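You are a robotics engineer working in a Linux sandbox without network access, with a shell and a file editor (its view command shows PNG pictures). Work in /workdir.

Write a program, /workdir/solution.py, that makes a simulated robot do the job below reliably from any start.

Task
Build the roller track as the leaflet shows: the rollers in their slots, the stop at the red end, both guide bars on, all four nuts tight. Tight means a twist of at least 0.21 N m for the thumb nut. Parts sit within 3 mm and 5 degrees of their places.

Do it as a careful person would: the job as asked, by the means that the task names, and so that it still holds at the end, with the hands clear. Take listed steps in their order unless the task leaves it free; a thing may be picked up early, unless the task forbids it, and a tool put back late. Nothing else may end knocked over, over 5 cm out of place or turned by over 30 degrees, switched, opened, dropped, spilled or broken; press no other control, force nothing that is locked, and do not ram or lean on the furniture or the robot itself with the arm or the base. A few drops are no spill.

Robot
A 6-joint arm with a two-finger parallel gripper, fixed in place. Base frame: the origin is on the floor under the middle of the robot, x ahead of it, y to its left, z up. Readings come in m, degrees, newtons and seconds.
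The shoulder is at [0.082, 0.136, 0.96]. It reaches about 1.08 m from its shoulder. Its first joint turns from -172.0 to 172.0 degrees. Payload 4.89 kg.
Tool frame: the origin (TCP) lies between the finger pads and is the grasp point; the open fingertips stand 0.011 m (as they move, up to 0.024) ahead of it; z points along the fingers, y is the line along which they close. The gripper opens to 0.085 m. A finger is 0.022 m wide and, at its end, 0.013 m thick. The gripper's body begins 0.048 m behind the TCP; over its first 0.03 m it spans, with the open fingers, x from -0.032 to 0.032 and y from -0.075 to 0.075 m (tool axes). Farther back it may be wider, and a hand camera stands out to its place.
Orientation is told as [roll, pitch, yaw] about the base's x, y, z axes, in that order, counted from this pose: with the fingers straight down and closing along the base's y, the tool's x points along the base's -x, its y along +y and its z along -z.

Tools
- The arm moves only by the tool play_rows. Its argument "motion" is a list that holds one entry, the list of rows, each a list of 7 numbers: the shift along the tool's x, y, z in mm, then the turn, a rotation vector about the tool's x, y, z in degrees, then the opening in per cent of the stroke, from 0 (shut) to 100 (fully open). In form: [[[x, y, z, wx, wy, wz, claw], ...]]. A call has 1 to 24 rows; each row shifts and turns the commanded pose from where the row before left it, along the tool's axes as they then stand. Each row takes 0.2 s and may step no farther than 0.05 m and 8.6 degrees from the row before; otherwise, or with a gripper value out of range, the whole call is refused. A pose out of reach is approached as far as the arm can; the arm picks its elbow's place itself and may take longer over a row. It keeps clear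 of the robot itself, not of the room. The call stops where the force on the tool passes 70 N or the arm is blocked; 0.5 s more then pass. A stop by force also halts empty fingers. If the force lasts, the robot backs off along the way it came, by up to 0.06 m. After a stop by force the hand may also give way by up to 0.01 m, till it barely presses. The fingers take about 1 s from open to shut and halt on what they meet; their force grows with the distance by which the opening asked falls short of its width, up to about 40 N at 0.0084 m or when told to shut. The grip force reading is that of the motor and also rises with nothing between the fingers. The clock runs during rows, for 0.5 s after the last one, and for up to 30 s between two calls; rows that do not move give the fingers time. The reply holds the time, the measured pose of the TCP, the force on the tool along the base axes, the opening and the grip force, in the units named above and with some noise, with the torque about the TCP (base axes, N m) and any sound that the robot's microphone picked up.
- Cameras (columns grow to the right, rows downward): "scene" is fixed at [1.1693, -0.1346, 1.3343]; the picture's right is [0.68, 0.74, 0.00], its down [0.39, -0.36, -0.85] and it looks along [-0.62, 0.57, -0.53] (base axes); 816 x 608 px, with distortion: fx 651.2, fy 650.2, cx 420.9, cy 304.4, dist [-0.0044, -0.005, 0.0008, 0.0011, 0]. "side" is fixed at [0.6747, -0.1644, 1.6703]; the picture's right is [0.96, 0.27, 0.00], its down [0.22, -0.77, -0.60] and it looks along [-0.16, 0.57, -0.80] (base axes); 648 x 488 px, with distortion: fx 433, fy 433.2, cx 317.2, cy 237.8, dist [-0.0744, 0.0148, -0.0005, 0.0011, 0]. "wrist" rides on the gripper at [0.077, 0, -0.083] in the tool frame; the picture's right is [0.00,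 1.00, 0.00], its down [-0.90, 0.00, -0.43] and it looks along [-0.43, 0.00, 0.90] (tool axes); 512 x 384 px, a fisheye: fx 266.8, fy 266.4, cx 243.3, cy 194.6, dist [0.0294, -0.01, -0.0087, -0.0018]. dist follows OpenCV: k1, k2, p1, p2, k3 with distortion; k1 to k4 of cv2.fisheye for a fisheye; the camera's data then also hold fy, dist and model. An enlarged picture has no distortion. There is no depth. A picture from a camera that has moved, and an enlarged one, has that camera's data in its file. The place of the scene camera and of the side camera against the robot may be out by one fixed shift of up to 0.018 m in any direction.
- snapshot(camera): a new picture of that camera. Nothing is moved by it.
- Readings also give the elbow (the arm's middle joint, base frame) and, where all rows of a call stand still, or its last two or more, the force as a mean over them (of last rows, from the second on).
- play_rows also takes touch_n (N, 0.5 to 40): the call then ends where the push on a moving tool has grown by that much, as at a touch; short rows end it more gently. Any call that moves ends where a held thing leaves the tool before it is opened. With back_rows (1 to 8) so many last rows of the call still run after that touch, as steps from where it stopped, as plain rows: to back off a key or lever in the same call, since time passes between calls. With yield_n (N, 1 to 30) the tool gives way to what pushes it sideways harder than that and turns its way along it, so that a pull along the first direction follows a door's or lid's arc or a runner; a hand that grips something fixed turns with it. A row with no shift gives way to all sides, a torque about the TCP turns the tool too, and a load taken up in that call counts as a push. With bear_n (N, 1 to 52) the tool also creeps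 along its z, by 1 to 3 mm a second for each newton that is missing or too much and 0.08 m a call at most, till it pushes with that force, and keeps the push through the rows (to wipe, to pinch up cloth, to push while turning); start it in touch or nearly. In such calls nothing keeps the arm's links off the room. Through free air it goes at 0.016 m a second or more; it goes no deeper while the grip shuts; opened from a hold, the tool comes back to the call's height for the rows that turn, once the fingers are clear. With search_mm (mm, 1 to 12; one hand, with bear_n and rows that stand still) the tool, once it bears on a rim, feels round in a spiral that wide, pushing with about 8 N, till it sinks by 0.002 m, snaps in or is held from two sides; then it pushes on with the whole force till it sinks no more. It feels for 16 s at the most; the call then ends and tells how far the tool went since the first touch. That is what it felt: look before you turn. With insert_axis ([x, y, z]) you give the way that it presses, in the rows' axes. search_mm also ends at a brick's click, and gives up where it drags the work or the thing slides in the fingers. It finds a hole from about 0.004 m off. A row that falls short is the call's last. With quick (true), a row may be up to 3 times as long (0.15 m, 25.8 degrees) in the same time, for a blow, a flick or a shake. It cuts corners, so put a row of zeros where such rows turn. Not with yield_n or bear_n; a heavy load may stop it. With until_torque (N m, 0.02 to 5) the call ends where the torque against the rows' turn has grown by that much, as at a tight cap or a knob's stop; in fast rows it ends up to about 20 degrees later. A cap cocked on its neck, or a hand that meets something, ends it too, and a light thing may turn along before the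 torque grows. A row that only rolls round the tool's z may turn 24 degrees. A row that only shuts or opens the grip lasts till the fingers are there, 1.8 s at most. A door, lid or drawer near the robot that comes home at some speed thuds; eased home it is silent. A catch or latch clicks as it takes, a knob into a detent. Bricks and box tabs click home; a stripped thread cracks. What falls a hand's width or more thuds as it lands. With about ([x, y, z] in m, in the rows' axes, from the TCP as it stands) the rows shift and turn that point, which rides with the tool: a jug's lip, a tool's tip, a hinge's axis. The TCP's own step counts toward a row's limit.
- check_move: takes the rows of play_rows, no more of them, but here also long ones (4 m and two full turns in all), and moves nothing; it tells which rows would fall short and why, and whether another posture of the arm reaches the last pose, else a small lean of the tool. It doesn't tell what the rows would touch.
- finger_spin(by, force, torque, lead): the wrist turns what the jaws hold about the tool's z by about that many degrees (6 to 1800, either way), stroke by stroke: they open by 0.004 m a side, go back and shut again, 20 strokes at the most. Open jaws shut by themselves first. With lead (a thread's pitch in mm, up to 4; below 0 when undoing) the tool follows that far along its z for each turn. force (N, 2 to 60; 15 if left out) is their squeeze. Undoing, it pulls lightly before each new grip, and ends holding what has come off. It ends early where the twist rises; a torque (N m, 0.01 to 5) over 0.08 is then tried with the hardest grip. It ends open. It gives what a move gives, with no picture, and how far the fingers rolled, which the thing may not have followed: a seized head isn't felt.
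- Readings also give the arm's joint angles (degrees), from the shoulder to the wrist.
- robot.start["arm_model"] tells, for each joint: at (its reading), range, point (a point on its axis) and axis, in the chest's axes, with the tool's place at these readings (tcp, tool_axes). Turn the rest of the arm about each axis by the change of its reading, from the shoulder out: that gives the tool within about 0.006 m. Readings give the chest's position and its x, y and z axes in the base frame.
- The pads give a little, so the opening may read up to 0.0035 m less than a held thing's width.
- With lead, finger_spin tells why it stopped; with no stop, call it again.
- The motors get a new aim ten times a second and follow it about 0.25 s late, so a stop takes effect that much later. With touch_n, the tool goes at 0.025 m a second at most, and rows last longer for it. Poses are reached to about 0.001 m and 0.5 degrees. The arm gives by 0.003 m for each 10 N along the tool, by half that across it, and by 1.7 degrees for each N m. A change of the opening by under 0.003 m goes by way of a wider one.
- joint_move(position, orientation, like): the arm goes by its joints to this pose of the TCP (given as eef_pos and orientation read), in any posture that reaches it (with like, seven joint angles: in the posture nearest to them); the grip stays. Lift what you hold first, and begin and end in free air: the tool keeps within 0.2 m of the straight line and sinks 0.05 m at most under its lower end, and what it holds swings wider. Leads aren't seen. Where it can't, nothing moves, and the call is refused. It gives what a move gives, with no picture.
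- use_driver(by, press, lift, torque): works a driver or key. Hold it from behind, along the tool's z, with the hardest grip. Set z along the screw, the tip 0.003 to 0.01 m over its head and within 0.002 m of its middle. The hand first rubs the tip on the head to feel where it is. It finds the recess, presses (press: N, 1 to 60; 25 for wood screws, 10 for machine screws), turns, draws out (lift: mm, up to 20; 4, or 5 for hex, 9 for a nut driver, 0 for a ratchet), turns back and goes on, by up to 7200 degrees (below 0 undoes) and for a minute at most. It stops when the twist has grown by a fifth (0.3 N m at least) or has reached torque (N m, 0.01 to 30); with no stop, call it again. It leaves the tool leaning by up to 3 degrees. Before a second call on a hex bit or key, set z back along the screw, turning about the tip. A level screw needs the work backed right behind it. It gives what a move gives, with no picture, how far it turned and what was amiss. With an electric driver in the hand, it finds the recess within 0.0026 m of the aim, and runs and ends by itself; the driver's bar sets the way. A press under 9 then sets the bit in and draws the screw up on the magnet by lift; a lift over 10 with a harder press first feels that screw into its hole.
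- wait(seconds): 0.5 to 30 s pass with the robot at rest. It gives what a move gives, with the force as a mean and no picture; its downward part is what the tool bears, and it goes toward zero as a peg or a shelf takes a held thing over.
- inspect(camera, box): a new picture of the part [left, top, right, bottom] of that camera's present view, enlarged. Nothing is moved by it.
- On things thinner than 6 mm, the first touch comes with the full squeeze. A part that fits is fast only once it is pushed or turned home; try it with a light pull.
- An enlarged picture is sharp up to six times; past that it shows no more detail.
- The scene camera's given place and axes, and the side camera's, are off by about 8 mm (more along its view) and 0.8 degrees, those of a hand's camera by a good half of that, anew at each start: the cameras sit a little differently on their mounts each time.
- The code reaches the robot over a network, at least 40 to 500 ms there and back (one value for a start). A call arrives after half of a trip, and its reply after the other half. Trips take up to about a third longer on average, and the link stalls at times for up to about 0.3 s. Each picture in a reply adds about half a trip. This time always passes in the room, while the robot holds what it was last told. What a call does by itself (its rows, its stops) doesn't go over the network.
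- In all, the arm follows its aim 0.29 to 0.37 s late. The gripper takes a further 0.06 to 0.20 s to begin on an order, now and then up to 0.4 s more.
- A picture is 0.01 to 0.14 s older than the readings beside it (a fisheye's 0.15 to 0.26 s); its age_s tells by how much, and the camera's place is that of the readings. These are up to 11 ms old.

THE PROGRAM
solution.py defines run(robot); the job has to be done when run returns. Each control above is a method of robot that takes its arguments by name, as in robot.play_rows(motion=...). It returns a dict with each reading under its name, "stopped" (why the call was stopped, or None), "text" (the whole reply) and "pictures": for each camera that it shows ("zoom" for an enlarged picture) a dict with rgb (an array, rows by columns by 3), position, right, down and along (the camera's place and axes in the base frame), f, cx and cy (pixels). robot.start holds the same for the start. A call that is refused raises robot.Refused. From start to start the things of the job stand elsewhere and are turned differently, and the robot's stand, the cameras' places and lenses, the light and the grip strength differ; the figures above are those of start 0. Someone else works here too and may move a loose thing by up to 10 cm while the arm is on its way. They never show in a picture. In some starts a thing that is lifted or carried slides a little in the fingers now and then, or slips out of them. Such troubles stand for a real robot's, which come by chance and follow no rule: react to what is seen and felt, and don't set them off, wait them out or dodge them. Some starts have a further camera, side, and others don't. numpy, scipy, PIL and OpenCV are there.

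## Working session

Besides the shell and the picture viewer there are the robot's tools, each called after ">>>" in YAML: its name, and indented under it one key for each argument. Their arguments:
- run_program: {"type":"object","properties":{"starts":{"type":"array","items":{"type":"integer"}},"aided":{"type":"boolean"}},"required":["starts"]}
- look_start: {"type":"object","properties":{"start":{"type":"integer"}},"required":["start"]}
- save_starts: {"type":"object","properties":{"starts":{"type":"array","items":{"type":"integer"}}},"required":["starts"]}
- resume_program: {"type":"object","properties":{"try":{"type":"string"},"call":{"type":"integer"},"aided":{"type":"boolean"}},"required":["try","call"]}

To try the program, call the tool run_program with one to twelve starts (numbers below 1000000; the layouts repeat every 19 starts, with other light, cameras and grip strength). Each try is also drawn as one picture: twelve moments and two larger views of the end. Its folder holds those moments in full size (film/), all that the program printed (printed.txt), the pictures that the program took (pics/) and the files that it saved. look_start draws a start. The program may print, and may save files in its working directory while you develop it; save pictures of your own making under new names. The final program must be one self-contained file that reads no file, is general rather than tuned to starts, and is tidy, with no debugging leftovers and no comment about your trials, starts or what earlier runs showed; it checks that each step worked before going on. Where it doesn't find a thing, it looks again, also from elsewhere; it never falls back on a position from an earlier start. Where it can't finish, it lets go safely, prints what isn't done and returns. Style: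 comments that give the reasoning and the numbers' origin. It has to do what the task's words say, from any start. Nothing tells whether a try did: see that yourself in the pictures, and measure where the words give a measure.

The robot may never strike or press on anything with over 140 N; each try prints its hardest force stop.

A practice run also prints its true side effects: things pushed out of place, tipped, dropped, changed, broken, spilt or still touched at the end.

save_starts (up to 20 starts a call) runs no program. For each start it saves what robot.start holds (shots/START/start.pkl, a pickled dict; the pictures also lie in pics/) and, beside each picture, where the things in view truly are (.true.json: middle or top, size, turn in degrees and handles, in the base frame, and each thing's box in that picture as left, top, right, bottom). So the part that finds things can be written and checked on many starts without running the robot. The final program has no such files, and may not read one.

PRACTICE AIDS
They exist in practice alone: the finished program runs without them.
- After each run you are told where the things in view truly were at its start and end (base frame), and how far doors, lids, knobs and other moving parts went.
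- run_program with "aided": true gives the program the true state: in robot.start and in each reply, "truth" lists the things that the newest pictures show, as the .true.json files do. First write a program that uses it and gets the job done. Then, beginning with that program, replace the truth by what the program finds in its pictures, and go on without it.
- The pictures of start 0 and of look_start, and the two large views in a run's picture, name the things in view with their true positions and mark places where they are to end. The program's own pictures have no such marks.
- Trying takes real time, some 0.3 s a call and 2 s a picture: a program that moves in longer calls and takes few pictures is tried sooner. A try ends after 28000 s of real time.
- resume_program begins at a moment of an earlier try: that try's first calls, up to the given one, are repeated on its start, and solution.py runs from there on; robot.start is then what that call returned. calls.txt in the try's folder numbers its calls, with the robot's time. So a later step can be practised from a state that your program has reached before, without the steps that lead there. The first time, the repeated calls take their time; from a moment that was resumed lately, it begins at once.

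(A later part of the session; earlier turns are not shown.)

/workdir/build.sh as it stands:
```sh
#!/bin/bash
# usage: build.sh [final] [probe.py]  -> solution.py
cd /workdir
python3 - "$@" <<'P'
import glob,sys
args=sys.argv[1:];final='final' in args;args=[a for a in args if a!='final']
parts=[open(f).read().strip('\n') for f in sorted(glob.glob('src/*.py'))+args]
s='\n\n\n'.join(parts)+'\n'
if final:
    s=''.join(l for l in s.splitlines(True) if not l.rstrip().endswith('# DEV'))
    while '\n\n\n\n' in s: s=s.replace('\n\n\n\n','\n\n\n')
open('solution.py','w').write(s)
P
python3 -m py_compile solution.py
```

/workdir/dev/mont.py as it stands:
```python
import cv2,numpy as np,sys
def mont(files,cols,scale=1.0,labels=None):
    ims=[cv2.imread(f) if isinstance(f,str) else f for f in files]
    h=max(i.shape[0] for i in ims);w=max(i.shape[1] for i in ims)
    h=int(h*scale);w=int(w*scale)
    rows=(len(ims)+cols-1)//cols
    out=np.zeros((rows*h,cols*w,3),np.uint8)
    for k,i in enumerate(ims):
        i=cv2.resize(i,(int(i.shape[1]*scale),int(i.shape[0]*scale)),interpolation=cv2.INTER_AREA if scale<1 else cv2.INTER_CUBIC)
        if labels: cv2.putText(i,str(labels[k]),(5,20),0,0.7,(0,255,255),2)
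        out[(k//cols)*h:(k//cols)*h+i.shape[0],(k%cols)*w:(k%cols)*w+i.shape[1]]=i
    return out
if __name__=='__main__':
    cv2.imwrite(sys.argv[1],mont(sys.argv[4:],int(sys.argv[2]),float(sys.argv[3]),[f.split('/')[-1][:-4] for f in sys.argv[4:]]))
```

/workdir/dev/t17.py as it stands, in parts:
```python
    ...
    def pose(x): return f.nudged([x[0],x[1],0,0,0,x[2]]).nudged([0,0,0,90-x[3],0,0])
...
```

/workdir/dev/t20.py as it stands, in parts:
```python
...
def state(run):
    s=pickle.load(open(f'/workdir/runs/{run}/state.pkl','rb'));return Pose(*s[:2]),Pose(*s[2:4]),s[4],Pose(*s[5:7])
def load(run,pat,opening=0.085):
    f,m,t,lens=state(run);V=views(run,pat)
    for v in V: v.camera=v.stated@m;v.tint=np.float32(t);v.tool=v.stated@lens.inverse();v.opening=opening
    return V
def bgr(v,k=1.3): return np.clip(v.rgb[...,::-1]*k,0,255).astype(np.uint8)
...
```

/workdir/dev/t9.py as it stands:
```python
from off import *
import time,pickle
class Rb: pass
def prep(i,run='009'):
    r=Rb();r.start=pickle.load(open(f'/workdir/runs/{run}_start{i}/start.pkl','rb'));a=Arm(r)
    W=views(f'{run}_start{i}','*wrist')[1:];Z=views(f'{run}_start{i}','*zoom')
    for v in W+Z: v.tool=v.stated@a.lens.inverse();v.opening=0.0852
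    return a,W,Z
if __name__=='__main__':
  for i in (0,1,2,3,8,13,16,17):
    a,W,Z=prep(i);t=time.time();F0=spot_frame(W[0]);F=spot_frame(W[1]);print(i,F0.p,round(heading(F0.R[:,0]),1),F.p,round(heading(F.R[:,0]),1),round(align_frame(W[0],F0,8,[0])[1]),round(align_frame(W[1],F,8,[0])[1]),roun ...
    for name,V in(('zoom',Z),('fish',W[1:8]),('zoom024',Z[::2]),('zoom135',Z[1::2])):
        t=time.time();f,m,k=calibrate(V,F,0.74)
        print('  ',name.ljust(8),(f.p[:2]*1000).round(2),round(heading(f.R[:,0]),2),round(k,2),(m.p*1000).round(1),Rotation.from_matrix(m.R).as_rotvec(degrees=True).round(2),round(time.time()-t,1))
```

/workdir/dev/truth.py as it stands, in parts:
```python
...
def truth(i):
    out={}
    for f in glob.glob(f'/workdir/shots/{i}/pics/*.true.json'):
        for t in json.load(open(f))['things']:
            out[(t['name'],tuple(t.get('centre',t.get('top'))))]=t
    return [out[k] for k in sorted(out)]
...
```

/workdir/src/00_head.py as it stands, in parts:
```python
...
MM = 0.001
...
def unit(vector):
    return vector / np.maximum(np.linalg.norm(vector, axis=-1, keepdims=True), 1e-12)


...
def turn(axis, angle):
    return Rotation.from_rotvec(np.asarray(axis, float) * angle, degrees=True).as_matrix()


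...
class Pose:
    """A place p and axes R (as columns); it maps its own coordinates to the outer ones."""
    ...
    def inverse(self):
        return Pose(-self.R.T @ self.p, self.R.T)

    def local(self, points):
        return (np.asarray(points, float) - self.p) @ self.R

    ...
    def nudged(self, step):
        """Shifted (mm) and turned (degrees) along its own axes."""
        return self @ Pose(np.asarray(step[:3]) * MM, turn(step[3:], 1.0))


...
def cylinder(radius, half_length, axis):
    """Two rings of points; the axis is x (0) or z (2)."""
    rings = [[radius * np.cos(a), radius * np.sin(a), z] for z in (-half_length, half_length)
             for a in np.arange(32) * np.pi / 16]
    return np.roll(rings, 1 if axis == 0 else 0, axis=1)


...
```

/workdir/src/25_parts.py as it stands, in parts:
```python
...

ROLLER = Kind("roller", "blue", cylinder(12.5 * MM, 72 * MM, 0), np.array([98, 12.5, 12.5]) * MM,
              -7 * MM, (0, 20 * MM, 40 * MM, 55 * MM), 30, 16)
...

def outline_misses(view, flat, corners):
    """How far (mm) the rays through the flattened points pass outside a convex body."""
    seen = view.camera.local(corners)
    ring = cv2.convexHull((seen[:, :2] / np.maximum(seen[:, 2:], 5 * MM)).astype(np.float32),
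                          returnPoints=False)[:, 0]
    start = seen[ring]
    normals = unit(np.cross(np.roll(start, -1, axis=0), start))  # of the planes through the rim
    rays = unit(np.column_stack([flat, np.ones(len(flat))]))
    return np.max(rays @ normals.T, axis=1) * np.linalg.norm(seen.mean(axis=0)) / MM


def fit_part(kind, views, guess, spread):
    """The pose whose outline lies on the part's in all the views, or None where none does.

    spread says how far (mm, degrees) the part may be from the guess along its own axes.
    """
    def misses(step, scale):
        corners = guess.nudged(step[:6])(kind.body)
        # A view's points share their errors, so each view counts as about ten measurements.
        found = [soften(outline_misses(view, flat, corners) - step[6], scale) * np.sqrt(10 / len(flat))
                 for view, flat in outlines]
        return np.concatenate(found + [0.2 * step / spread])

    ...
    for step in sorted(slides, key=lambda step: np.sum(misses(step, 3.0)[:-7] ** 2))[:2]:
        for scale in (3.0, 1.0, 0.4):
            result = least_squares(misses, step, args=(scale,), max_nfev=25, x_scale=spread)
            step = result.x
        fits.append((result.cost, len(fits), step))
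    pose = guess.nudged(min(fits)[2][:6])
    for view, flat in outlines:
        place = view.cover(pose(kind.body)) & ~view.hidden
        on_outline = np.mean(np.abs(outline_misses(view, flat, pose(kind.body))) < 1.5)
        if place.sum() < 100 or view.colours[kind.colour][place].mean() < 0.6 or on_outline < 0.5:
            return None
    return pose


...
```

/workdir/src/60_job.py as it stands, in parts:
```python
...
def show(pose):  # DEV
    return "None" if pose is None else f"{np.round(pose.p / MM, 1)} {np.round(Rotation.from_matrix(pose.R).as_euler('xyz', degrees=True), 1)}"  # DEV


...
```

```bash
cd /workdir && cat src/40_room.py src/60_job.py
```

```text
# ---------------------------------------------------------------------------- what is in the way

LEAFLET_SIZE, LEAFLET_LEAN = np.array([0.42, 0.297]), 26.0  # an A3 sheet on a stand


def grid(xs, ys, z, spacing):
    """Points all over a level rectangle."""
    lines = [np.linspace(low, high, 2 + int((high - low) / spacing)) for low, high in (xs, ys)]
    return box(*lines, (z,))


def on_sheet(sheet, eye, rays):
    """How far inside the leaflet's rim these rays from the eye meet its plane."""
    eye, rays = sheet.local(eye), rays @ sheet.R
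    met = eye[:2] - rays[:, :2] * eye[2] / np.minimum(rays[:, 2:], -0.01)
    return np.min(LEAFLET_SIZE / 2 - np.abs(met), axis=1)


def find_leaflet(views, frame):
    """The pose of the sheet that best covers the paper in the views, or None where none does."""
    def sheet(x):
        foot = frame.nudged([x[0], x[1], 0, 0, 0, x[2]]).nudged([0, 0, 0, 90 - LEAFLET_LEAN, 0, 0])
        return foot.nudged([0, LEAFLET_SIZE[1] / 2 / MM, 0, 0, 0, 0])

    def covered(x, blur):
        depth = np.concatenate([on_sheet(sheet(x), view.camera.p, ray) for view, ray in zip(views, rays)])
        return 0.5 + 0.5 * np.tanh(depth / blur)

    rays, paper = [], []
    for view in views:
        mask = ndimage.binary_opening(view.colours["paper"], iterations=2)
        pixels = np.argwhere(~view.hidden[::4, ::4])[:, ::-1] * 4
        rays.append(view.rays(pixels))
        paper.append(ndimage.binary_fill_holes(widened(mask, 1))[pixels[:, 1], pixels[:, 0]])
    paper, x = np.concatenate(paper), [0.0, 300.0, 0.0]  # it is sought behind the frame
    for blur in (60 * MM, 20 * MM, 6 * MM):
        x = least_squares(lambda x: covered(x, blur) - paper, x).x
    inside = covered(x, MM) > 0.5
    return sheet(x) if inside.sum() > 200 and paper[inside].mean() > 0.4 else None


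def find_bench_end(view, frame):
    """Where along the frame the bench's colour gives way to the wall's, beyond the plain end."""
    xs = np.arange(-0.8, -0.4, 2 * MM)
    points = frame(box(xs, np.arange(-0.1, 0.35, 5 * MM), (0,)).reshape(len(xs), -1, 3))
    colour = np.log(sample(view.balanced, view.project(points)) + 6)
    hue, seen = colour[..., 2] - colour[..., 0], view.sees(points)
    steps = np.abs(hue[:-4] - hue[4:]) > 0.04
    both = seen[:-4] & seen[4:]
    across = np.sum(steps & both, axis=1) / np.maximum(both.sum(axis=1), 30)
    return xs[2 + np.argmax(across)]  # only the bench's end runs right across


def top_of(kind, pose):
    """Points all over the top of the box round a part."""
    corners = pose(box(*np.outer(kind.half, (-1, 1))))
    flat = Pose(pose.p, turn(UP, heading(pose.R[:, 0])))
    high = flat.local(corners).max(axis=0)
    return flat(grid((-high[0], high[0]), (-high[1], high[1]), high[2], 4 * MM))


def clearance(points, opening):
    """The gap between the hand and points in the tool's axes; negative where they are inside.

    Each block of the hand reaches back without end, which covers its way in as well.
    """
    inner, tip = opening / 2 / MM, tip_reach(opening) / MM
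    blocks = np.array([(-11, 11, inner, inner + 13, tip),  # x from, x to, y from, y to, z to
                       (-22, 22, 0, inner + 30, -8),  # the fingers' links
                       (-22, 22, 0, 71, -23),  # their knuckles
                       (-41, 41, 0, 45, -45),  # the palm
                       (-62, 0, 0, 28, -62),  # the plug at the side
                       (0, 108, 0, 20, -66)]) * MM  # the camera
    x, y, z = points[:, :1], np.abs(points[:, 1:2]), points[:, 2:]
    gaps = [blocks[:, 0] - x, x - blocks[:, 1], blocks[:, 2] - y, y - blocks[:, 3], z - blocks[:, 4]]
    return np.max(gaps, axis=0).min(initial=1.0)


@dataclass
class Grasp:
    tool: Pose
    opening: float
    cost: float


def grasps(kind, part, bench):
    """The ways to grip a part, the plainest first."""
    found = []
    width = 2 * kind.half[1]
    yaws = range(0, 360, 15) if kind is NUT else (0, 180)
    pitches = [pitch for pitch in range(-50, 51, 5) if abs(pitch) <= kind.pitch]
    rolls = [roll for roll in range(-24, 25, 8) if abs(roll) <= kind.roll]
    # The camera stands on the tool's +x side, and there a bar's nearer hole is to be.
    shifts = [(side * grip, rank) for rank, grip in enumerate(kind.grips)
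              for side in ((-1,) if kind is BAR or grip == 0 else (-1, 1))]
    for yaw, pitch, roll, (shift, rank), gap in itertools.product(yaws, pitches, rolls, shifts, (6, 3)):
        R = part.R @ turn(UP, yaw) @ FINGERS_DOWN @ turn((0, 1, 0), pitch) @ turn((1, 0, 0), roll)
        opening = width + 2 * gap * MM + (kind is STOP) * kind.half[2] * np.sin(np.radians(abs(roll)))
        # The tool's axis passes through the middle of what the pads hold: a roller's axle.
        pivot = 0.0 if kind is ROLLER else (kind.half[2] + kind.tips) / 2
        along = part.R @ turn(UP, yaw)[:, 0] * shift
        tips = part([0, 0, pivot]) + along + (pivot - kind.tips) / np.cos(np.radians(pitch)) * R[:, 2]
        lowest = tips[2] - abs(R[2, 0]) * FINGER_HALF_WIDTH - abs(R[2, 1]) * (opening / 2 + FINGER_THICKNESS)
        short = max(0.0, bench + 2.5 * MM - lowest) / -R[2, 2]
        if short < (3.5 * MM if kind is ROLLER else 12 * MM):
            cost = rank + abs(pitch) / 6 + abs(roll) / 3 + (6 - gap) / 2 + short / MM / 2
            found.append(Grasp(Pose(tips - (tip_reach(opening) + short) * R[:, 2], R), opening, cost))
    return sorted(found, key=lambda grasp: grasp.cost)
# ---------------------------------------------------------------------------- the job

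CARRY_HEIGHT = 0.15  # of the TCP over the bench: a held part clears the nuts on their studs
LANE = np.array([[-0.3, -0.1], [0.45, 0.12]])  # over the frame, clear of the leaflet and the wall
STATIONS = [(0.40, 0.0, -45), (0.30, 0.28, -15), (0.0, 0.2, 0), (-0.30, 0.28, 25), (-0.40, 0.0, 45)]


def log(*words):  # DEV
    print(*[np.round(w, 2) if isinstance(w, (float, np.ndarray)) else w for w in words])  # DEV


def show(pose):  # DEV
    return "None" if pose is None else f"{np.round(pose.p / MM, 1)} {np.round(Rotation.from_matrix(pose.R).as_euler('xyz', degrees=True), 1)}"  # DEV


class Job:
    def __init__(self, robot):
        self.robot, self.arm = robot, Arm(robot)
        self.frame = self.leaflet = self.bench_end = None
        self.loose = {}  # for each kind, the rough poses of the parts not yet built in
        self.built = []  # (kind, place)
        self.bumps = np.zeros((0, 3))  # where the fingers met something that was not seen

    # -------------------------------------------------------------------- getting about

    def aloft(self, pose):
        """The pose backed off along the fingers to the carrying height."""
        rise = max(0.0, self.frame.p[2] + CARRY_HEIGHT - pose.p[2])
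        return self.arm.within_reach(pose.shifted(pose.R[:, 2] * rise / pose.R[2, 2]))

    def travel(self, target):
        """Goes up, along the lane, where alone the hand turns, and down to the target."""
        def in_lane(pose):
            x, y, z = self.frame.local(pose.p)
            return self.arm.within_reach(Pose(self.frame([*np.clip([x, y], *LANE), z]), pose.R))

        start, end = self.aloft(self.arm.pose), self.aloft(target)
        turned = Rotation.from_matrix(start.R.T @ end.R).magnitude()
        nearby = np.linalg.norm(end.p - start.p) < 0.06 and turned < 0.3
        way = [start, end] if nearby else [start, in_lane(start), in_lane(end), end]
        return self.arm.move(*way, target)

    def look_at(self, point, height, yaw, slant):
        """A picture of a point in the frame's axes; yaw 0 looks across the frame."""
        pose = self.arm.vantage(self.frame(point), height, heading(self.frame.R[:, 1]) + yaw, slant)
        self.travel(self.arm.within_reach(pose))
        return self.arm.picture()

    # -------------------------------------------------------------------- finding things

    def search_frame(self):
        """Looks where the scene camera shows red and yellow, then all round."""
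        arm = self.arm
        picture = self.robot.start["pictures"]["scene"]
        scene = View(picture, np.median(picture["rgb"], axis=(0, 1)) / np.median(picture["rgb"]))
        points = scene.at_height(np.argwhere(scene.colours["red"] | scene.colours["yellow"])[:, ::-1],
                                 BENCH_HEIGHT) - arm.shoulder
        points = points[np.linalg.norm(points, axis=1) < 1.0]
        hint = heading(np.median(points, axis=0) if len(points) else arm.pose.p)
        for aside in (0, 25, -25, 50, -50, 75, -75):
            spot = np.array([*arm.shoulder[:2], BENCH_HEIGHT]) + 0.55 * level(hint + aside)
            pose = arm.vantage(spot, 0.42, hint + aside, slant=12)
            arm.move(arm.pose.raised(max(0.0, pose.p[2] - arm.pose.p[2])), pose)
            self.frame = spot_frame(arm.picture())
            if self.frame is not None:
                view = self.look_at([0, 0, 0], 0.34, 0, 10)
                self.frame = spot_frame(view)
            if self.frame is not None:
                bays = self.frame(box((-0.11, -0.06, 0.06, 0.11), (-0.04, 0.04), (0,)))
                tint = np.median(sample(view.rgb, view.project(bays)[None])[0], axis=0)
                arm.tint = tint / tint[1]
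                return
        raise Failure("the track's frame was not found")

    def feel_bench_height(self):
        """Touches the red cross piece, which the frame holds at a known height."""
        x, _, top = CROSS_PIECES[-1]
        self.arm.grip(0.0)
        above = Pose(self.frame([x, 0, top + 0.05]), tool_axes(heading(self.frame.R[:, 1])))
        self.travel(above)
        if not self.arm.feel(above.raised(-0.06), 3):
            raise Failure("the frame is not where it was seen")
        return self.arm.pose.p[2] - tip_reach(0.0) - top

    def find_frame(self):
        arm = self.arm
        for _ in range(3):
            self.search_frame()
            across, views = heading(self.frame.R[:, 1]), []
            # Half a turn sets the camera's error apart from the frame's place, and two heights
            # set its shift apart from its tilt.
            for x, height, yaw in ((0.09, 0.27, 0), (0.04, 0.3, -90), (0.11, 0.19, -90),
                                   (-0.09, 0.27, 0), (-0.1, 0.19, 90), (-0.04, 0.3, 90)):
                arm.move(arm.vantage(self.frame([x, 0, 0]), height, across + yaw, slant=0))
                views.append(arm.close_up(arm.pose([0, 0, 0.5]), 170))
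            bench = self.feel_bench_height()
            self.frame, arm.mount, agreement = calibrate(views, self.frame, bench)
            arm.grip(FULL_OPENING)
            log("frame", show(self.frame), "mount", show(arm.mount), agreement)  # DEV
            if agreement > 150:
                return
            arm.mount = ORIGIN
        raise Failure("the frame could not be measured")

    def sightings(self, view, kind):
        """The loose parts of a kind in a view: not drawn ones, built-in ones or the frame's own."""
        def taken_for(pose, place):  # a higher thing shows on the same ray
            spot = view.at_height(view.project(pose.p), place.p[2])
            aside = np.abs(place.local(spot)[:2])
            parallel = kind is NUT or abs(pose.R[:, 0] @ place.R[:, 0]) > 0.99
            return parallel and np.all(aside < kind.half[:2] + [0, 2 * MM])

        fixed = [place for other, place in self.built if other is kind]
        if kind is STOP:
            fixed.append(self.frame.nudged([SLOT_X[-1] / MM, 0, SLOT_FLOOR / MM / 2, 0, 0, 90]))
        found = sight(view, kind, self.frame.p[2] + (20 * MM if kind is ROLLER else kind.half[2]))
        found = [pose for pose in found if not any(taken_for(pose, place) for place in fixed)
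                 and np.linalg.norm(pose.p - self.arm.shoulder) < 1.2]
        if self.leaflet is None:
            return found
        return [pose for pose in found
                if on_sheet(self.leaflet, view.camera.p, unit(pose.p - view.camera.p)[None]) < 0]

    def survey(self):
        """Looks over the whole bench for the loose parts and for what stands in the way."""
        self.arm.grip(FULL_OPENING)
        views = [self.look_at([x, y, 0], 0.36, yaw, 22) for x, y, yaw in STATIONS]
        self.leaflet = find_leaflet(views[1:4], self.frame)
        self.bench_end = find_bench_end(views[4], self.frame)
        for kind in (ROLLER, STOP, BAR, NUT):
            found = [(np.linalg.norm(pose.p - view.camera.p), pose)
                     for view in views for pose in self.sightings(view, kind)]
            self.loose[kind] = []
            for _, pose in sorted(found, key=lambda entry: entry[0]):  # the nearest view is best
                if not any(same_part(kind, pose, other) for other in self.loose[kind]):
                    self.loose[kind].append(pose)
        log("survey", [len(v) for v in self.loose.values()], "end", self.bench_end, self.leaflet and show(self.frame.inverse() @ self.leaflet))  # DEV

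    def obstacles(self, kind, part, view=None):
        """Points on top of all that stands round a part."""
        teeth, crosses = frame_boxes()
        points = [self.frame(grid(face[:2], face[2:4], face[4], 4 * MM)) for face in teeth + crosses]
        points += [self.frame(box((-STUD_X, STUD_X), (-RAIL_Y, RAIL_Y), (STUD_TOP,))), self.bumps]
        points += [top_of(*entry) for entry in self.built]
        wall = grid((0, 0.4), (-0.3, 0.6), self.bench_end - 12 * MM, 10 * MM)  # it is 15 mm behind
        points.append(self.frame(wall[:, ::-1]))
        if self.leaflet is not None:
            points.append(self.leaflet(grid(*np.outer(LEAFLET_SIZE / 2, (-1, 1)), 0, 10 * MM)))
        if view is not None:
            others = ~widened(view.cover(part(kind.body * 1.05)), 4)
            for other in (ROLLER, STOP, BAR):
                mask = ndimage.binary_erosion(view.colours[other.colour]) & others
                pixels = np.argwhere(mask[::3, ::3])[:, ::-1] * 3
                middle = part.p[2] if other is kind else self.frame.p[2] + other.half[2]
                points.append(view.at_height(pixels, middle) + other.half[2] * UP)
            points += [nut(NUT.body * [3, 3, 1]) for nut in self.sightings(view, NUT)
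                       if kind is not NUT or not same_part(NUT, nut, part)]
        points = np.vstack(points)
        return points[np.linalg.norm(points[:, :2] - part.p[:2], axis=1) < 0.25]

    # -------------------------------------------------------------------- picking up

    def plan(self, kind, part, obstacles, roomy=1 * MM):
        """The plainest grasp that the arm reaches with room round the hand, or None."""
        best, least = None, np.inf
        for grasp in grasps(kind, part, self.frame.p[2]):
            if grasp.cost >= least:
                break
            if self.arm.reaches(grasp.tool) and self.arm.reaches(grasp.tool.nudged([0, 0, -55, 0, 0, 0])):
                gap = clearance(grasp.tool.local(obstacles), grasp.opening)
                turned = Rotation.from_matrix(self.arm.pose.R.T @ grasp.tool.R).magnitude()
                cost = grasp.cost + max(0.0, 5 - gap / MM) + 0.3 * turned
                cost += max(0.0, 2 - self.arm.posture(grasp.tool)[2] / 0.02)
                if gap > roomy and cost < least:
                    best, least = grasp, cost
        return best

    def next_part(self, kind, place):
        """The loose part to take next: first any that lies in the frame, then the nearest."""
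        def rank(pose):
            x, y, _ = np.abs(self.frame.local(pose.p))
            if x < RAIL_HALF_LENGTH + 20 * MM and y < RAIL_Y + RAIL_HALF_WIDTH:
                return -1.0
            return -y if kind is BAR else np.linalg.norm(pose.p - place.p)  # outer bars make room

        for _ in range(2):
            if self.loose.get(kind):
                return self.loose[kind].pop(int(np.argmin([rank(pose) for pose in self.loose[kind]])))
            self.survey()
        raise Failure(f"no loose {kind.name} was found")

    def locate(self, kind, rough):
        """Goes over a part and measures it; gives its pose and the picture, or None."""
        for _ in range(3):
            grasp = self.plan(kind, rough, self.obstacles(kind, rough), roomy=-1.0)
            if grasp is None:
                return None
            self.travel(self.aloft(grasp.tool))
            self.arm.grip(60 * MM)
            view = self.arm.picture()
            seen = [pose for pose in self.sightings(view, kind) if apart(kind, pose, rough) < 0.13]
            if not seen:
                return None
            found = min(seen, key=lambda pose: apart(kind, pose, rough))
            if kind is BAR and same_part(kind, found, rough):  # one end is out of the picture
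                found = found.shifted(found.local(rough.p)[0] * found.R[:, 0])
            part = measure(kind, [view], found, [8, 5, 15, 0.01, 5, 5])
            log("locate", kind.name, show(self.frame.inverse() @ found), show(part and self.frame.inverse() @ part))  # DEV
            if part is not None and apart(kind, part, rough) < 25 * MM:
                return part, view
            rough = part or found
        return None

    def fetch(self, kind, place):
        """Picks up a loose part of this kind; gives its pose in the tool's axes."""
        arm = self.arm
        for _ in range(10):
            located = self.locate(kind, self.next_part(kind, place))
            if located is None:
                continue
            part, view = located
            self.loose[kind] = [pose for pose in self.loose[kind] if not same_part(kind, pose, part)]
            self.loose[kind].append(part)
            obstacles = self.obstacles(kind, part, view)
            grasp = self.plan(kind, part, obstacles)
            if grasp is None:
                self.drag(kind, part, obstacles)
                continue
            # It may have been moved meanwhile, and a near picture is more exact.
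            arm.grip(grasp.opening)
            self.travel(grasp.tool.nudged([0, 0, -55, 0, 0, 0]))
            near = measure(kind, [view, self.close_up(kind, part)], part, [3, 3, 5, 0.01, 3, 3])
            log("near", show(near and self.frame.inverse() @ near), "grasp", show(part.inverse() @ grasp.tool), grasp.opening / MM)  # DEV
            if near is None or apart(kind, near, part) > 6 * MM:
                continue
            if self.take(kind, near @ part.inverse() @ grasp.tool, grasp.opening):
                self.loose[kind].pop()
                held = arm.pose.inverse() @ near
                held = held.shifted([0, -held.p[1], 0])  # the fingers centre it
                arm.move(arm.pose.nudged([0, 0, -55, 0, 0, 0]), stride=15 * MM)
                log("lifted", show(held), arm.width / MM, arm.force, np.array(arm.reply["ft_torque"]))  # DEV
                return held
        raise Failure(f"no {kind.name} could be picked up")

    def close_up(self, kind, part):
        return self.arm.close_up(part([0, 0, kind.half[2]]), 45) if kind is NUT else \
            self.arm.close_up(self.arm.pose([0.02, 0, 0.05]), 180)

    def take(self, kind, tool, opening):
        """Lowers the fingers round a part and shuts them; says if they hold it."""
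        arm = self.arm
        arm.settle(tool.nudged([0, 0, -35, 0, 0, 0]), 0.6 * MM)
        arm.feel(tool, 4)
        short = -tool.local(arm.pose.p)[2]
        log("take: miss", tool.local(arm.pose.p) / MM, arm.force, arm.reply["stopped"] and "touched")  # DEV
        if short > 3.5 * MM:
            sides = box((-5 * MM, 5 * MM), (-1, 1), (tip_reach(opening),))
            sides[:, 1] *= (opening + FINGER_THICKNESS) / 2
            self.bumps = np.vstack([self.bumps, arm.pose(sides)])
        else:
            arm.settle(tool.nudged([0, 0, -max(0.0, short / MM + 0.5) * bool(arm.reply["stopped"]), 0, 0, 0]), 0.6 * MM)
            arm.grip(0.0)
            if self.holds(kind):
                return True
            arm.grip(opening)
        arm.move(tool.nudged([0, 0, -55, 0, 0, 0]), stride=15 * MM)
        return False

    def holds(self, kind):
        """The pads give, so the opening reads up to 3.5 mm less than the part is wide."""
        return -5.5 * MM < self.arm.width - 2 * kind.half[1] < 2 * MM

    def drag(self, kind, part, obstacles):
        raise Failure("drag")

    # -------------------------------------------------------------------- building in

    def tool_for(self, kind, held, place):
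        """The tool pose that puts the held part in its place, whichever way round is nearer."""
        if kind is ROLLER:  # it is round, so the hand need not lean across it
            side = unit(np.cross([0, 0, -1], held.R[:, 0]))
            held = Pose(held.p, np.column_stack([held.R[:, 0], side, np.cross(held.R[:, 0], side)]))
        options = [place.nudged([0, 0, 0, 0, 0, yaw]) @ held.inverse() for yaw in (0, 180)]
        return min(options, key=lambda tool: abs(self.arm.posture(tool)[1]))

    def in_hand(self, kind, held):
        """Measures the held part anew, since it may have slid."""
        view = self.close_up(kind, self.arm.pose @ held)
        part = measure(kind, [view], view.tool @ held, [4, 0.5, 3, 0.01 if kind is ROLLER else 0.5, 6, 0.5])
        log("in hand", show(part and view.tool.inverse() @ part))  # DEV
        return part and view.tool.inverse() @ part

    def seat(self, kind, held, place, entry):
        """Lowers the held part into its place, from entry above it; says if it went home."""
        arm = self.arm
        for miss in ((0, 0), (0, 0), (1.5, 0), (-1.5, 0), (0, 1.5), (0, -1.5)):
            # It is measured where nothing of its own colour lies behind it.
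            aside = -unit(place.p - self.frame.p) * [1, 1, 0] * (0.0 if kind is ROLLER else 0.06)
            self.travel(self.tool_for(kind, held, place).shifted(aside + 0.06 * UP))
            if not self.holds(kind):
                return False
            held = self.in_hand(kind, held) or held
            tool = self.tool_for(kind, held, place.nudged([*miss, 0, 0, 0, 0]))
            arm.move(tool.raised(0.06), tool.raised(entry), stride=15 * MM)
            arm.settle(tool.raised(entry))
            log("entry", (arm.pose.p - tool.p) @ self.frame.R / MM)  # DEV
            arm.feel(tool.raised(-3 * MM), 5)
            log("seat", (arm.pose.p - tool.p) @ self.frame.R / MM, arm.force, np.array(arm.reply["ft_torque"]), arm.reply["stopped"] and "touched")  # DEV
            if arm.pose.p[2] - tool.p[2] < 2.5 * MM:
                arm.grip(2 * kind.half[1] + 6 * MM)
                arm.move(arm.pose.nudged([0, 0, -60, 0, 0, 0]), stride=15 * MM)
                return True
            arm.move(arm.pose.raised(entry), stride=15 * MM)
        raise Failure(f"a {kind.name} does not go into its place")

    def sits(self, view, kind, place):
        """Whether the part's colour fills its place in this view."""
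        cover = ndimage.binary_erosion(view.cover(place(kind.body)), iterations=2) & ~view.hidden
        filled = ndimage.binary_fill_holes(view.colours[kind.colour])[cover]
        log("sits", kind.name, len(filled), float(filled.mean()))  # DEV
        return len(filled) > 100 and filled.mean() > 0.9

    def build_in(self, kind, place, entry):
        for _ in range(4):
            if self.seat(kind, self.fetch(kind, place), place, entry):
                if self.sits(self.close_up(kind, place), kind, place):
                    self.built.append((kind, place))
                    return
            self.loose[kind] = []  # wherever it fell, it has to be found again
        raise Failure(f"a {kind.name} does not stay in its place")

    def build(self):
        self.find_frame()
        self.survey()
        for x in SLOT_X[:-1]:  # the axle is 8 mm thick; the body sinks 22 mm between the rails
            self.build_in(ROLLER, self.frame.nudged([x / MM, 0, SLOT_FLOOR / MM + 4, 0, 0, 90]), 25 * MM)
        self.build_in(STOP, self.frame.nudged([SLOT_X[-1] / MM, 0, SLOT_FLOOR / MM + 21, 0, 0, 90]), 17 * MM)
        for y in (-RAIL_Y, RAIL_Y):
            self.build_in(BAR, self.frame.nudged([0, y / MM, RAIL_TOP / MM + 8, 0, 0, 0]), 33 * MM)


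def apart(kind, one, other):
    """How far two sightings are apart; a long part may be seen only in part."""
    along, across, _ = np.abs(one.local(other.p))
    return np.hypot(max(0.0, along - 0.5 * kind.half[0] * (kind is BAR)), across)


def same_part(kind, one, other):
    along, across, _ = np.abs(one.local(other.p))
    return along < 1.2 * kind.half[0] and across < 1.6 * kind.half[1:].max()


def measure(kind, views, guess, spread):
    part = fit_part(kind, views, guess, spread)
    return slide_to_hole(views[-1], part) if kind is BAR and part is not None else part


def run(robot):
    job = Job(robot)
    try:  # DEV
        job.build()
    finally:  # DEV
        import pickle  # DEV
        pickle.dump((job.frame.p, job.frame.R, job.arm.mount.p, job.arm.mount.R, job.arm.tint, job.arm.lens.p, job.arm.lens.R), open("state.pkl", "wb"))  # DEV
```

```bash
cd /workdir && cat dev/t20.py && cat dev/off.py && ls runs/ && ls runs/011_start4 runs/011_start4/pics | head -80 && cat runs/011_start4/printed.txt
```

```text
from off import *
import pickle,sys
def state(run):
    s=pickle.load(open(f'/workdir/runs/{run}/state.pkl','rb'));return Pose(*s[:2]),Pose(*s[2:4]),s[4],Pose(*s[5:7])
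def load(run,pat,opening=0.085):
    f,m,t,lens=state(run);V=views(run,pat)
    for v in V: v.camera=v.stated@m;v.tint=np.float32(t);v.tool=v.stated@lens.inverse();v.opening=opening
    return V
def bgr(v,k=1.3): return np.clip(v.rgb[...,::-1]*k,0,255).astype(np.uint8)
def dots(im,px,col=(0,255,0),r=1):
    for p in px: cv2.circle(im,(int(np.clip(p[0],-99,999)+.5),int(np.clip(p[1],-99,999)+.5)),r,col,-1)
    return im
if __name__=='__main__':
    run=sys.argv[1];f,m,t,lens=state(run);Z=load(run,'*zoom');ims=[]
    for v in Z[:6]:
        im=dots(bgr(v),v.project(f(frame_edges(v,f)[0])),(0,0,255));ims.append(dots(im,match_edges(v,f,1.5*MM)[1]))
    ims+=[bgr(v) for v in Z[6:8]]
    cv2.imwrite('../view/a.png',mont(ims,4,0.85))
import sys,glob,json,importlib
sys.path.insert(0,'/workdir');sys.path.insert(0,'/workdir/dev')
import solution as S
from solution import *
from mont import mont
np.set_printoptions(precision=4,suppress=True,linewidth=160)
def pic(f):
    c=json.load(open(f[:-4]+'.json' if f.endswith('.png') else f));c['rgb']=cv2.imread(f.rsplit('.',1)[0]+'.png')[...,::-1].copy();return c
def views(d,pat='*'):
    out=[]
    for f in sorted(glob.glob(glob.glob('/workdir/runs/'+d)[0]+'/pics/'+pat+'.json')):
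        v=View(pic(f));v.name=f.split('/')[-1][:-5];out.append(v)
    return out
002_start1
003_start1
004_start1
005_start1
006_start0
006_start1
006_start2
006_start3
006_start4
006_start5
006_start6
006_start7
006_start8
006_start9
007_start10
007_start11
007_start12
007_start13
007_start14
007_start15
007_start16
007_start17
007_start18
008_start1
009_start0
009_start1
009_start13
009_start16
009_start17
009_start2
009_start3
009_start8
010_start4
011_start4
runs/011_start4:
calls.txt
film
film.png
pics
printed.txt
solution.py
state.pkl

runs/011_start4/pics:
000_scene.json
000_scene.png
000_side.json
000_side.png
000_wrist.json
000_wrist.png
002_wrist.json
002_wrist.png
005_wrist.json
005_wrist.png
007_zoom.json
007_zoom.png
010_zoom.json
010_zoom.png
012_zoom.json
012_zoom.png
015_zoom.json
015_zoom.png
017_zoom.json
017_zoom.png
020_zoom.json
020_zoom.png
029_wrist.json
029_wrist.png
032_wrist.json
032_wrist.png
034_wrist.json
034_wrist.png
037_wrist.json
037_wrist.png
039_wrist.json
039_wrist.png
043_wrist.json
043_wrist.png
047_zoom.json
047_zoom.png
059_zoom.json
059_zoom.png
072_zoom.json
072_zoom.png
084_zoom.json
084_zoom.png
096_zoom.json
096_zoom.png
107_zoom.json
107_zoom.png
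119_zoom.json
119_zoom.png
frame [420.5 476.7 740.1] [  0.    0.  -44.9] mount [-2.2 -4.2 -9.8] [ 0.1  0.6 -0.1] 243
survey [8, 1, 2, 5] end -0.54 [  5.7 381.2 133.5] [64.   0.   5.8]
locate roller [-246.4  -17.7   20. ] [ 0.   0.  75.8] [-247.8  -23.5   27.3] [-0.   0.9 75.8]
near [-247.9  -23.3   26.9] [-0.   0.3 75.7] grasp [ 0.   0.  15.8] [180.   0. 180.] 37.0
take: miss [-1.05 -0.66  0.26] [0.2 0.1 0. ] None
lifted [-0.2  0.  15.6] [179.9  -0.5 179.9] 24.4 [ 0.1  -0.12 -0.38] [-0.02  0.    0.  ]
in hand [-2.4 -0.  15.5] [1.799e+02 1.000e-01 1.798e+02]
entry [-0.19 -0.57 24.94]
seat [ 2.000e-02 -1.060e+00  2.034e+01] [ 0.7  0.6 -0.4] [-0.01  0.    0.  ] touched
in hand [-3.  -0.  15.7] [179.9  -1.1 179.8]
entry [-0.62 -0.4  25.04]
seat [-0.12 -0.33 19.94] [ 0.4 -0.4 -1.3] [ 0.   -0.03  0.02] touched
in hand [-3.  -0.3 13.9] [179.9  -2.9 179.6]
entry [ 0.24 -0.56 25.36]
seat [-0.61  0.86 15.26] [ 0.4  0.6 -1.3] [-0.01  0.04  0.04] touched
in hand [-3.1 -0.  15.7] [179.9  -1.4 179.8]
entry [ 1.17  0.53 25.3 ]
seat [ 0.67  0.32 20.4 ] [-0.2  0.5 -0.6] [ 0.01 -0.03 -0.01] touched
in hand [-3.7 -0.  15.9] [179.9  -2.6 179.8]
entry [-0.39  0.43 25.75]
seat [-0.25 -1.27 20.15] [-0.1 -0.5 -0.3] [ 0.05 -0.03  0.01] touched
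in hand [-4.6 -0.  16.2] [179.9  -4.5 179.7]
entry [ 0.17  0.55 25.21]
seat [ 0.03  0.12 20.81] [ 0.4  0.2 -1.4] [0.02 0.   0.02] touched
Traceback (most recent call last):
  File "solution.py", line 1165, in run
    job.build()
    ~~~~~~~~~^^
  File "solution.py", line 1140, in build
    self.build_in(ROLLER, self.frame.nudged([x / MM, 0, SLOT_FLOOR / MM + 4, 0, 0, 90]), 25 * MM)
    ~~~~~~~~~~~~~^^^^^^^^^^^^^^^^^^^^^^^^^^^^^^^^^^^^^^^^^^^^^^^^^^^^^^^^^^^^^^^^^^^^^^^^^^^^^^^^
  File "solution.py", line 1129, in build_in
    if self.seat(kind, self.fetch(kind, place), place, entry):
       ~~~~~~~~~^^^^^^^^^^^^^^^^^^^^^^^^^^^^^^^^^^^^^^^^^^^^^
  File "solution.py", line 1118, in seat
    raise Failure(f"a {kind.name} does not go into its place")
<run_path>.Failure: a roller does not go into its place
```

```bash
cd /workdir/dev && cat > t23.py <<'E'
from t20 import *
run='011_start4'
f,m,t,lens=state(run);Z=load(run,'*zoom',0.0244)
ims=[bgr(v,1.2) for v in Z[6:9]]
cv2.imwrite('../view/a.png',mont(ims,3,1.0))
for v in Z[6:9]: print(v.name,v.size,v.focal,v.centre)
E
python3 t23.py
```

```text
047_zoom [512 512] [259.3 259.3] [252.1 263.6]
059_zoom [512 512] [259.3 259.3] [252.1 263.6]
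072_zoom [512 512] [259.3 259.3] [252.1 263.6]
```

View /workdir/view/a.png

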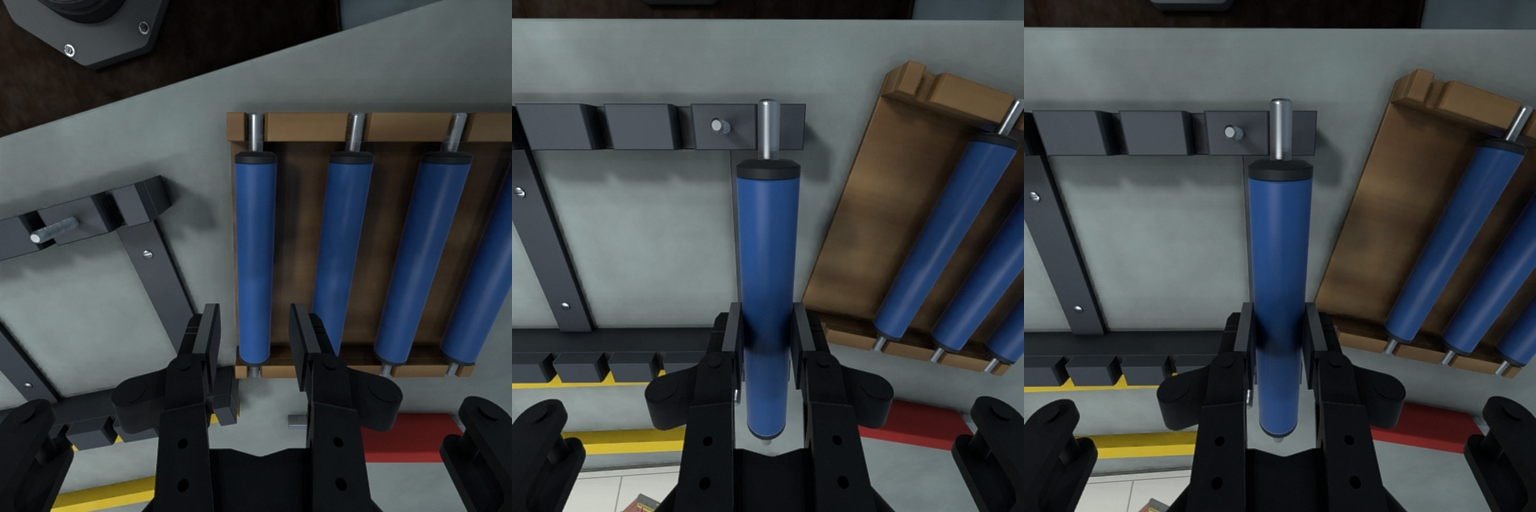

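```bash
cd /workdir && python3 - <<'E'
import re
s=open('src/25_parts.py').read()
old=s[s.index('def outline_misses'):s.index('def fit_part')]
new='''def outline_misses(view, flat, kind, pose):
    """How far (mm) the rays through the flattened points pass outside the part's colour."""
    rays = unit(np.column_stack([flat, np.ones(len(flat))]))
    if kind is ROLLER:  # its blue ends at the black caps, on the side that faces the camera
        eye, rays = pose.local(view.camera.p), rays @ view.camera.R.T @ pose.R
        half, radius = kind.body.max(axis=0)[:2]
        slant = np.linalg.norm(rays[:, 1:], axis=1)
        nearest = -(rays[:, 1:] @ eye[1:]) / slant ** 2
        aside = np.linalg.norm(eye[1:] + nearest[:, None] * rays[:, 1:], axis=1)
        met = nearest - np.sqrt(np.maximum(radius ** 2 - aside ** 2, (0.3 * radius) ** 2)) / slant
        return np.maximum(aside - radius, (np.abs(eye[0] + met * rays[:, 0]) - half) * slant) / MM
    seen = view.camera.local(pose(kind.body))
    ring = cv2.convexHull((seen[:, :2] / np.maximum(seen[:, 2:], 5 * MM)).astype(np.float32),
                          returnPoints=False)[:, 0]
    start = seen[ring]
    normals = unit(np.cross(np.roll(start, -1, axis=0), start))  # of the planes through the rim
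    return np.max(rays @ normals.T, axis=1) * np.linalg.norm(seen.mean(axis=0)) / MM


'''
s=s.replace(old,new)
s=s.replace('''        corners = guess.nudged(step[:6])(kind.body)
''','''        pose = guess.nudged(step[:6])
''').replace("outline_misses(view, flat, corners) - step[6]","outline_misses(view, flat, kind, pose) - step[6]").replace("outline_misses(view, flat, pose(kind.body))","outline_misses(view, flat, kind, pose)")
open('src/25_parts.py','w').write(s)
E
./build.sh; cd dev; cat truth.py | head -30; cat > t23.py <<'E'
from t20 import *
import json
run='011_start4'
f,m,t,lens=state(run);Z=load(run,'*zoom',0.0244);W=load(run,'*wrist',0.06)
Z[6].opening=0.037
tr=json.load(open(glob.glob('../shots/4/pics/*scene.true.json')[0]))
print(tr if not isinstance(tr,(list,dict)) else (tr[:2] if isinstance(tr,list) else list(tr)))
g=f.nudged([-247.8,-23.5,27.3,0,0,75.8])
for half in (69,70,71,72,73):
    S.ROLLER.body=cylinder(12.5*MM,half*MM,0)
    print(half)
    for vs in ([W[-1]],[Z[6]],[W[-1],Z[6]]):
        p=fit_part(ROLLER,vs,g,[3,3,5,.01,3,3]);print('  ',show(f.inverse()@p),p.p)
    for v in Z[7:10]:
        p=fit_part(ROLLER,[v],v.tool@Pose([0,0,.0156],turn((1,0,0),180)@turn((0,0,1),180)),[4,.5,3,.01,6,.5]);print('   hand',show(v.tool.inverse()@p))
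E
python3 t23.py
```

```text
import json,glob
def truth(i):
    out={}
    for f in glob.glob(f'/workdir/shots/{i}/pics/*.true.json'):
        for t in json.load(open(f))['things']:
            out[(t['name'],tuple(t.get('centre',t.get('top'))))]=t
    return [out[k] for k in sorted(out)]
if __name__=='__main__':
    for i in range(19):
        print('==',i)
        for t in truth(i):
            if t['name']=='track roller' and t['tilt']==0 and abs(t['centre'][2]-0.766)<0.002: 
                print('  r',t['centre'][:2],t['yaw'],end=';');continue
            print('\n  ',{k:v for k,v in t.items() if k not in('box',)} if t['name'] not in('thumb nut','guide bar','end stop','track roller','roller holder') else (t['name'],t['centre'],t['yaw'],t['tilt']),end='')
        print()
['time_s', 'things']
69
   [-248.6  -27.    31.9] [ 0.  -3.2 75.6] [0.2254 0.6331 0.7721]
   [-248.8  -26.7   29.9] [ 0.  -2.8 75.6] [0.2255 0.6334 0.77  ]
   [-248.8  -27.1   31.3] [ 0.  -2.2 75.7] [0.2252 0.6331 0.7714]
   hand [ 2.8 -0.  13.7] [180.    2.4 179.8]
   hand [ 2.7  0.  13.7] [180.    1.4 179.8]
   hand [ 3.4 -0.4 12. ] [-180.    -0.2  179.8]
70
   [-248.4  -26.2   30.5] [ 0.  -2.  75.7] [0.2261 0.6335 0.7707]
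   [-248.6  -25.8   28.9] [ 0.  -1.9 75.7] [0.2262 0.6339 0.769 ]
   [-248.6  -26.2   30. ] [ 0.  -1.6 75.7] [0.226  0.6336 0.7701]
   hand [ 2.  -0.  14.1] [180.    1.8 179.8]
   hand [ 1.9  0.  14.1] [180.    0.8 179.8]
   hand [ 2.6 -0.4 12.3] [-180.    -0.7  179.7]
71
   [-248.2  -25.4   29.2] [ 0.  -0.9 75.7] [0.2268 0.634  0.7693]
   [-248.4  -25.    27.9] [ 0.  -1.2 75.7] [0.227  0.6344 0.768 ]
   [-248.3  -25.2   28.7] [ 0.  -0.9 75.7] [0.2268 0.6341 0.7688]
   hand [ 1.1 -0.  14.5] [180.    1.3 179.8]
   hand [ 1.  -0.  14.5] [180.    0.3 179.8]
   hand [ 1.7 -0.4 12.7] [-180.    -1.3  179.7]
72
   [-248.   -24.6   27.9] [-0.   0.1 75.8] [0.2275 0.6344 0.768 ]
   [-248.2  -24.1   26.9] [ 0.  -0.4 75.8] [0.2278 0.6349 0.767 ]
   [-248.1  -24.4   27.5] [ 0.  -0.1 75.7] [0.2276 0.6346 0.7676]
   hand [ 0.2 -0.  14.9] [180.    0.7 179.8]
   hand [ 0.2 -0.  14.9] [-180.    -0.3  179.8]
   hand [ 0.9 -0.3 13.1] [-180.    -1.8  179.7]
73
   [-247.9  -23.8   26.7] [-0.   1.2 75.8] [0.2282 0.6348 0.7668]
   [-248.   -23.2   25.8] [-0.   0.3 75.8] [0.2285 0.6354 0.7659]
   [-247.9  -23.5   26.4] [-0.   0.7 75.7] [0.2283 0.6351 0.7665]
   hand [-0.7 -0.  15.4] [180.    0.2 179.8]
   hand [-0.7 -0.  15.4] [-180.    -0.8  179.8]
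   hand [ 0.  -0.3 13.5] [-180.    -2.2  179.6]
```

```bash
cd /workdir/dev; cat t15.py; cat t19.py; python3 - <<'E'
from truth import truth
for t in truth(4): print(t)
E
```

```text
from t9 import *
from truth import truth
import os
def full(i):
    a,W,Z=prep(i);fn=f'/workdir/view/cal{i}.pkl'
    if not os.path.exists(fn):
        F=spot_frame(W[1]);f,m,k=calibrate(Z,F,0.74);print(i,f.p,heading(f.R[:,0]),m.p,k);pickle.dump((f.p,f.R,m.p,m.R),open(fn,'wb'))
    p,R,mp,mR=pickle.load(open(fn,'rb'));f=Pose(p,R);m=Pose(mp,mR)
    bays=np.array([[[x, y, 0.0] for x in (-0.11, -0.06, 0.06, 0.11) for y in (-0.04, 0.04)]])
    t=np.median(sample(W[1].rgb,W[1].project(f(bays)))[0],axis=0);t=(t/t[1]).astype(np.float32)
    for v in W+Z:
        v.camera=v.stated@m;v.tint=t
        for k in('balanced','hidden','colours'): v.__dict__.pop(k,None)
    return a,W,Z,f
if __name__=='__main__':
  ims=[];big=[]
  for i in (0,1,2,3,8,13,16,17):
    a,W,Z,f=full(i)
    for t in truth(i):
        if t['name']=='thumb nut':
            v=W[9];q=v.project(np.array(t['centre'])).astype(int);ims.append(np.clip(cv2.getRectSubPix(v.balanced[...,::-1].copy(),(36,36),(float(q[0]),float(q[1])))*1.4,0,255).astype(np.uint8))
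    if i in(1,16): big+=[np.clip(W[k].balanced[...,::-1]*1.2,0,255).astype(np.uint8) for k in(8,9,11,12)]
  A=mont(ims,16,3.2);B=mont(big,4,0.9);cv2.imwrite('../view/a.png',np.vstack([A[:,:1840],B[:,:1840]]))
from t15 import *
for i in (0,1,2,3,8,13,16,17):
    a,W,Z,f=full(i);j=Job(a.robot);j.frame=f;it=iter(W[8:]);j.look_at=lambda *x:next(it);j.arm.grip=lambda *x:0
    t=time.time();j.survey();out=[]
    for K in j.loose:
        for p in j.loose[K]:
            g=j.plan(K,p,j.obstacles(K,p))
            if g is None or g.cost>1: out.append((K.name,f.local(p.p)[:2].round(2).tolist(),g and round(float(g.cost),1),g and round(np.linalg.norm(split(g.tool.R)[1]))))
    print('   ',round(time.time()-t,1),out)
print([f.local(p.p).round(2) for p in j.loose[NUT]])
{'name': 'end stop', 'centre': [0.323, 0.849, 0.761], 'size': [0.016, 0.196, 0.042], 'yaw': 30.0, 'tilt': 0, 'foot_top_z': [0.74, 0.782], 'box': [523, 257, 541, 304]}
{'name': 'guide bar', 'centre': [0.52, 0.565, 0.748], 'size': [0.4, 0.02, 0.016], 'yaw': -43.0, 'tilt': 0, 'foot_top_z': [0.74, 0.756], 'box': [500, 303, 575, 420]}
{'name': 'guide bar', 'centre': [0.649, 0.607, 0.748], 'size': [0.4, 0.02, 0.016], 'yaw': 138.0, 'tilt': 0, 'foot_top_z': [0.74, 0.756], 'box': [578, 314, 706, 446]}
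{'name': 'roller holder', 'centre': [0.185, 0.707, 0.755], 'size': [0.2, 0.196, 0.03], 'yaw': -59.0, 'tilt': 0, 'foot_top_z': [0.74, 0.77], 'box': [359, 259, 487, 309]}
{'name': 'thumb nut', 'centre': [0.653, 0.513, 0.749], 'size': [0.028, 0.028, 0.018], 'yaw': -176.0, 'tilt': 0, 'foot_top_z': [0.74, 0.758], 'box': [583, 377, 606, 397]}
{'name': 'thumb nut', 'centre': [0.732, 0.411, 0.749], 'size': [0.028, 0.028, 0.018], 'yaw': -50.0, 'tilt': 0, 'foot_top_z': [0.74, 0.758], 'box': [596, 424, 625, 449]}
{'name': 'thumb nut', 'centre': [0.736, 0.345, 0.749], 'size': [0.028, 0.028, 0.018], 'yaw': -146.0, 'tilt': 0, 'foot_top_z': [0.74, 0.758], 'box': [566, 447, 595, 475]}
{'name': 'thumb nut', 'centre': [0.842, 0.506, 0.749], 'size': [0.028, 0.028, 0.018], 'yaw': 163.0, 'tilt': 0, 'foot_top_z': [0.74, 0.758], 'box': [737, 427, 767, 452]}
{'name': 'track roller', 'centre': [0.142, 0.779, 0.766], 'size': [0.025, 0.196, 0.025], 'yaw': -59.0, 'tilt': 0, 'foot_top_z': [0.754, 0.778], 'box': [387, 257, 485, 273]}
{'name': 'track roller', 'centre': [0.171, 0.731, 0.766], 'size': [0.025, 0.196, 0.025], 'yaw': -59.0, 'tilt': 0, 'foot_top_z': [0.754, 0.778], 'box': [379, 264, 481, 280]}
{'name': 'track roller', 'centre': [0.199, 0.683, 0.766], 'size': [0.025, 0.196, 0.025], 'yaw': -59.0, 'tilt': 0, 'foot_top_z': [0.754, 0.778], 'box': [371, 270, 477, 289]}
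{'name': 'track roller', 'centre': [0.228, 0.635, 0.766], 'size': [0.025, 0.196, 0.025], 'yaw': -59.0, 'tilt': 0, 'foot_top_z': [0.754, 0.778], 'box': [361, 279, 472, 299]}
{'name': 'track roller', 'centre': [0.6, 0.267, 0.766], 'size': [0.025, 0.196, 0.025], 'yaw': -45.0, 'tilt': 0, 'foot_top_z': [0.754, 0.778], 'box': [330, 416, 521, 442]}
{'name': 'track roller', 'centre': [0.64, 0.228, 0.766], 'size': [0.025, 0.196, 0.025], 'yaw': -45.0, 'tilt': 0, 'foot_top_z': [0.754, 0.778], 'box': [324, 442, 531, 470]}
{'name': 'track roller', 'centre': [0.679, 0.188, 0.766], 'size': [0.025, 0.196, 0.025], 'yaw': -45.0, 'tilt': 0, 'foot_top_z': [0.754, 0.778], 'box': [317, 473, 541, 504]}
{'name': 'track roller', 'centre': [0.719, 0.149, 0.766], 'size': [0.025, 0.196, 0.025], 'yaw': -45.0, 'tilt': 0, 'foot_top_z': [0.754, 0.778], 'box': [310, 508, 555, 544]}
```

```bash
cd /workdir && sed -i 's/cylinder(12.5 \* MM, 72 \* MM, 0)/cylinder(12.5 * MM, 73 * MM, 0)/' src/25_parts.py && python3 - <<'E'
s=open('/workdir/src/60_job.py').read()
s=s.replace('''    print(*[np.round(w, 2) if isinstance(w, (float, np.ndarray)) else w for w in words])  # DEV''','''    with open("log.txt", "a") as file:  # DEV
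        print(*[np.round(w, 2) if isinstance(w, (float, np.ndarray)) else w for w in words], file=file)  # DEV''')
open('/workdir/src/60_job.py','w').write(s)
E
./build.sh
```

```text
(no output)
```

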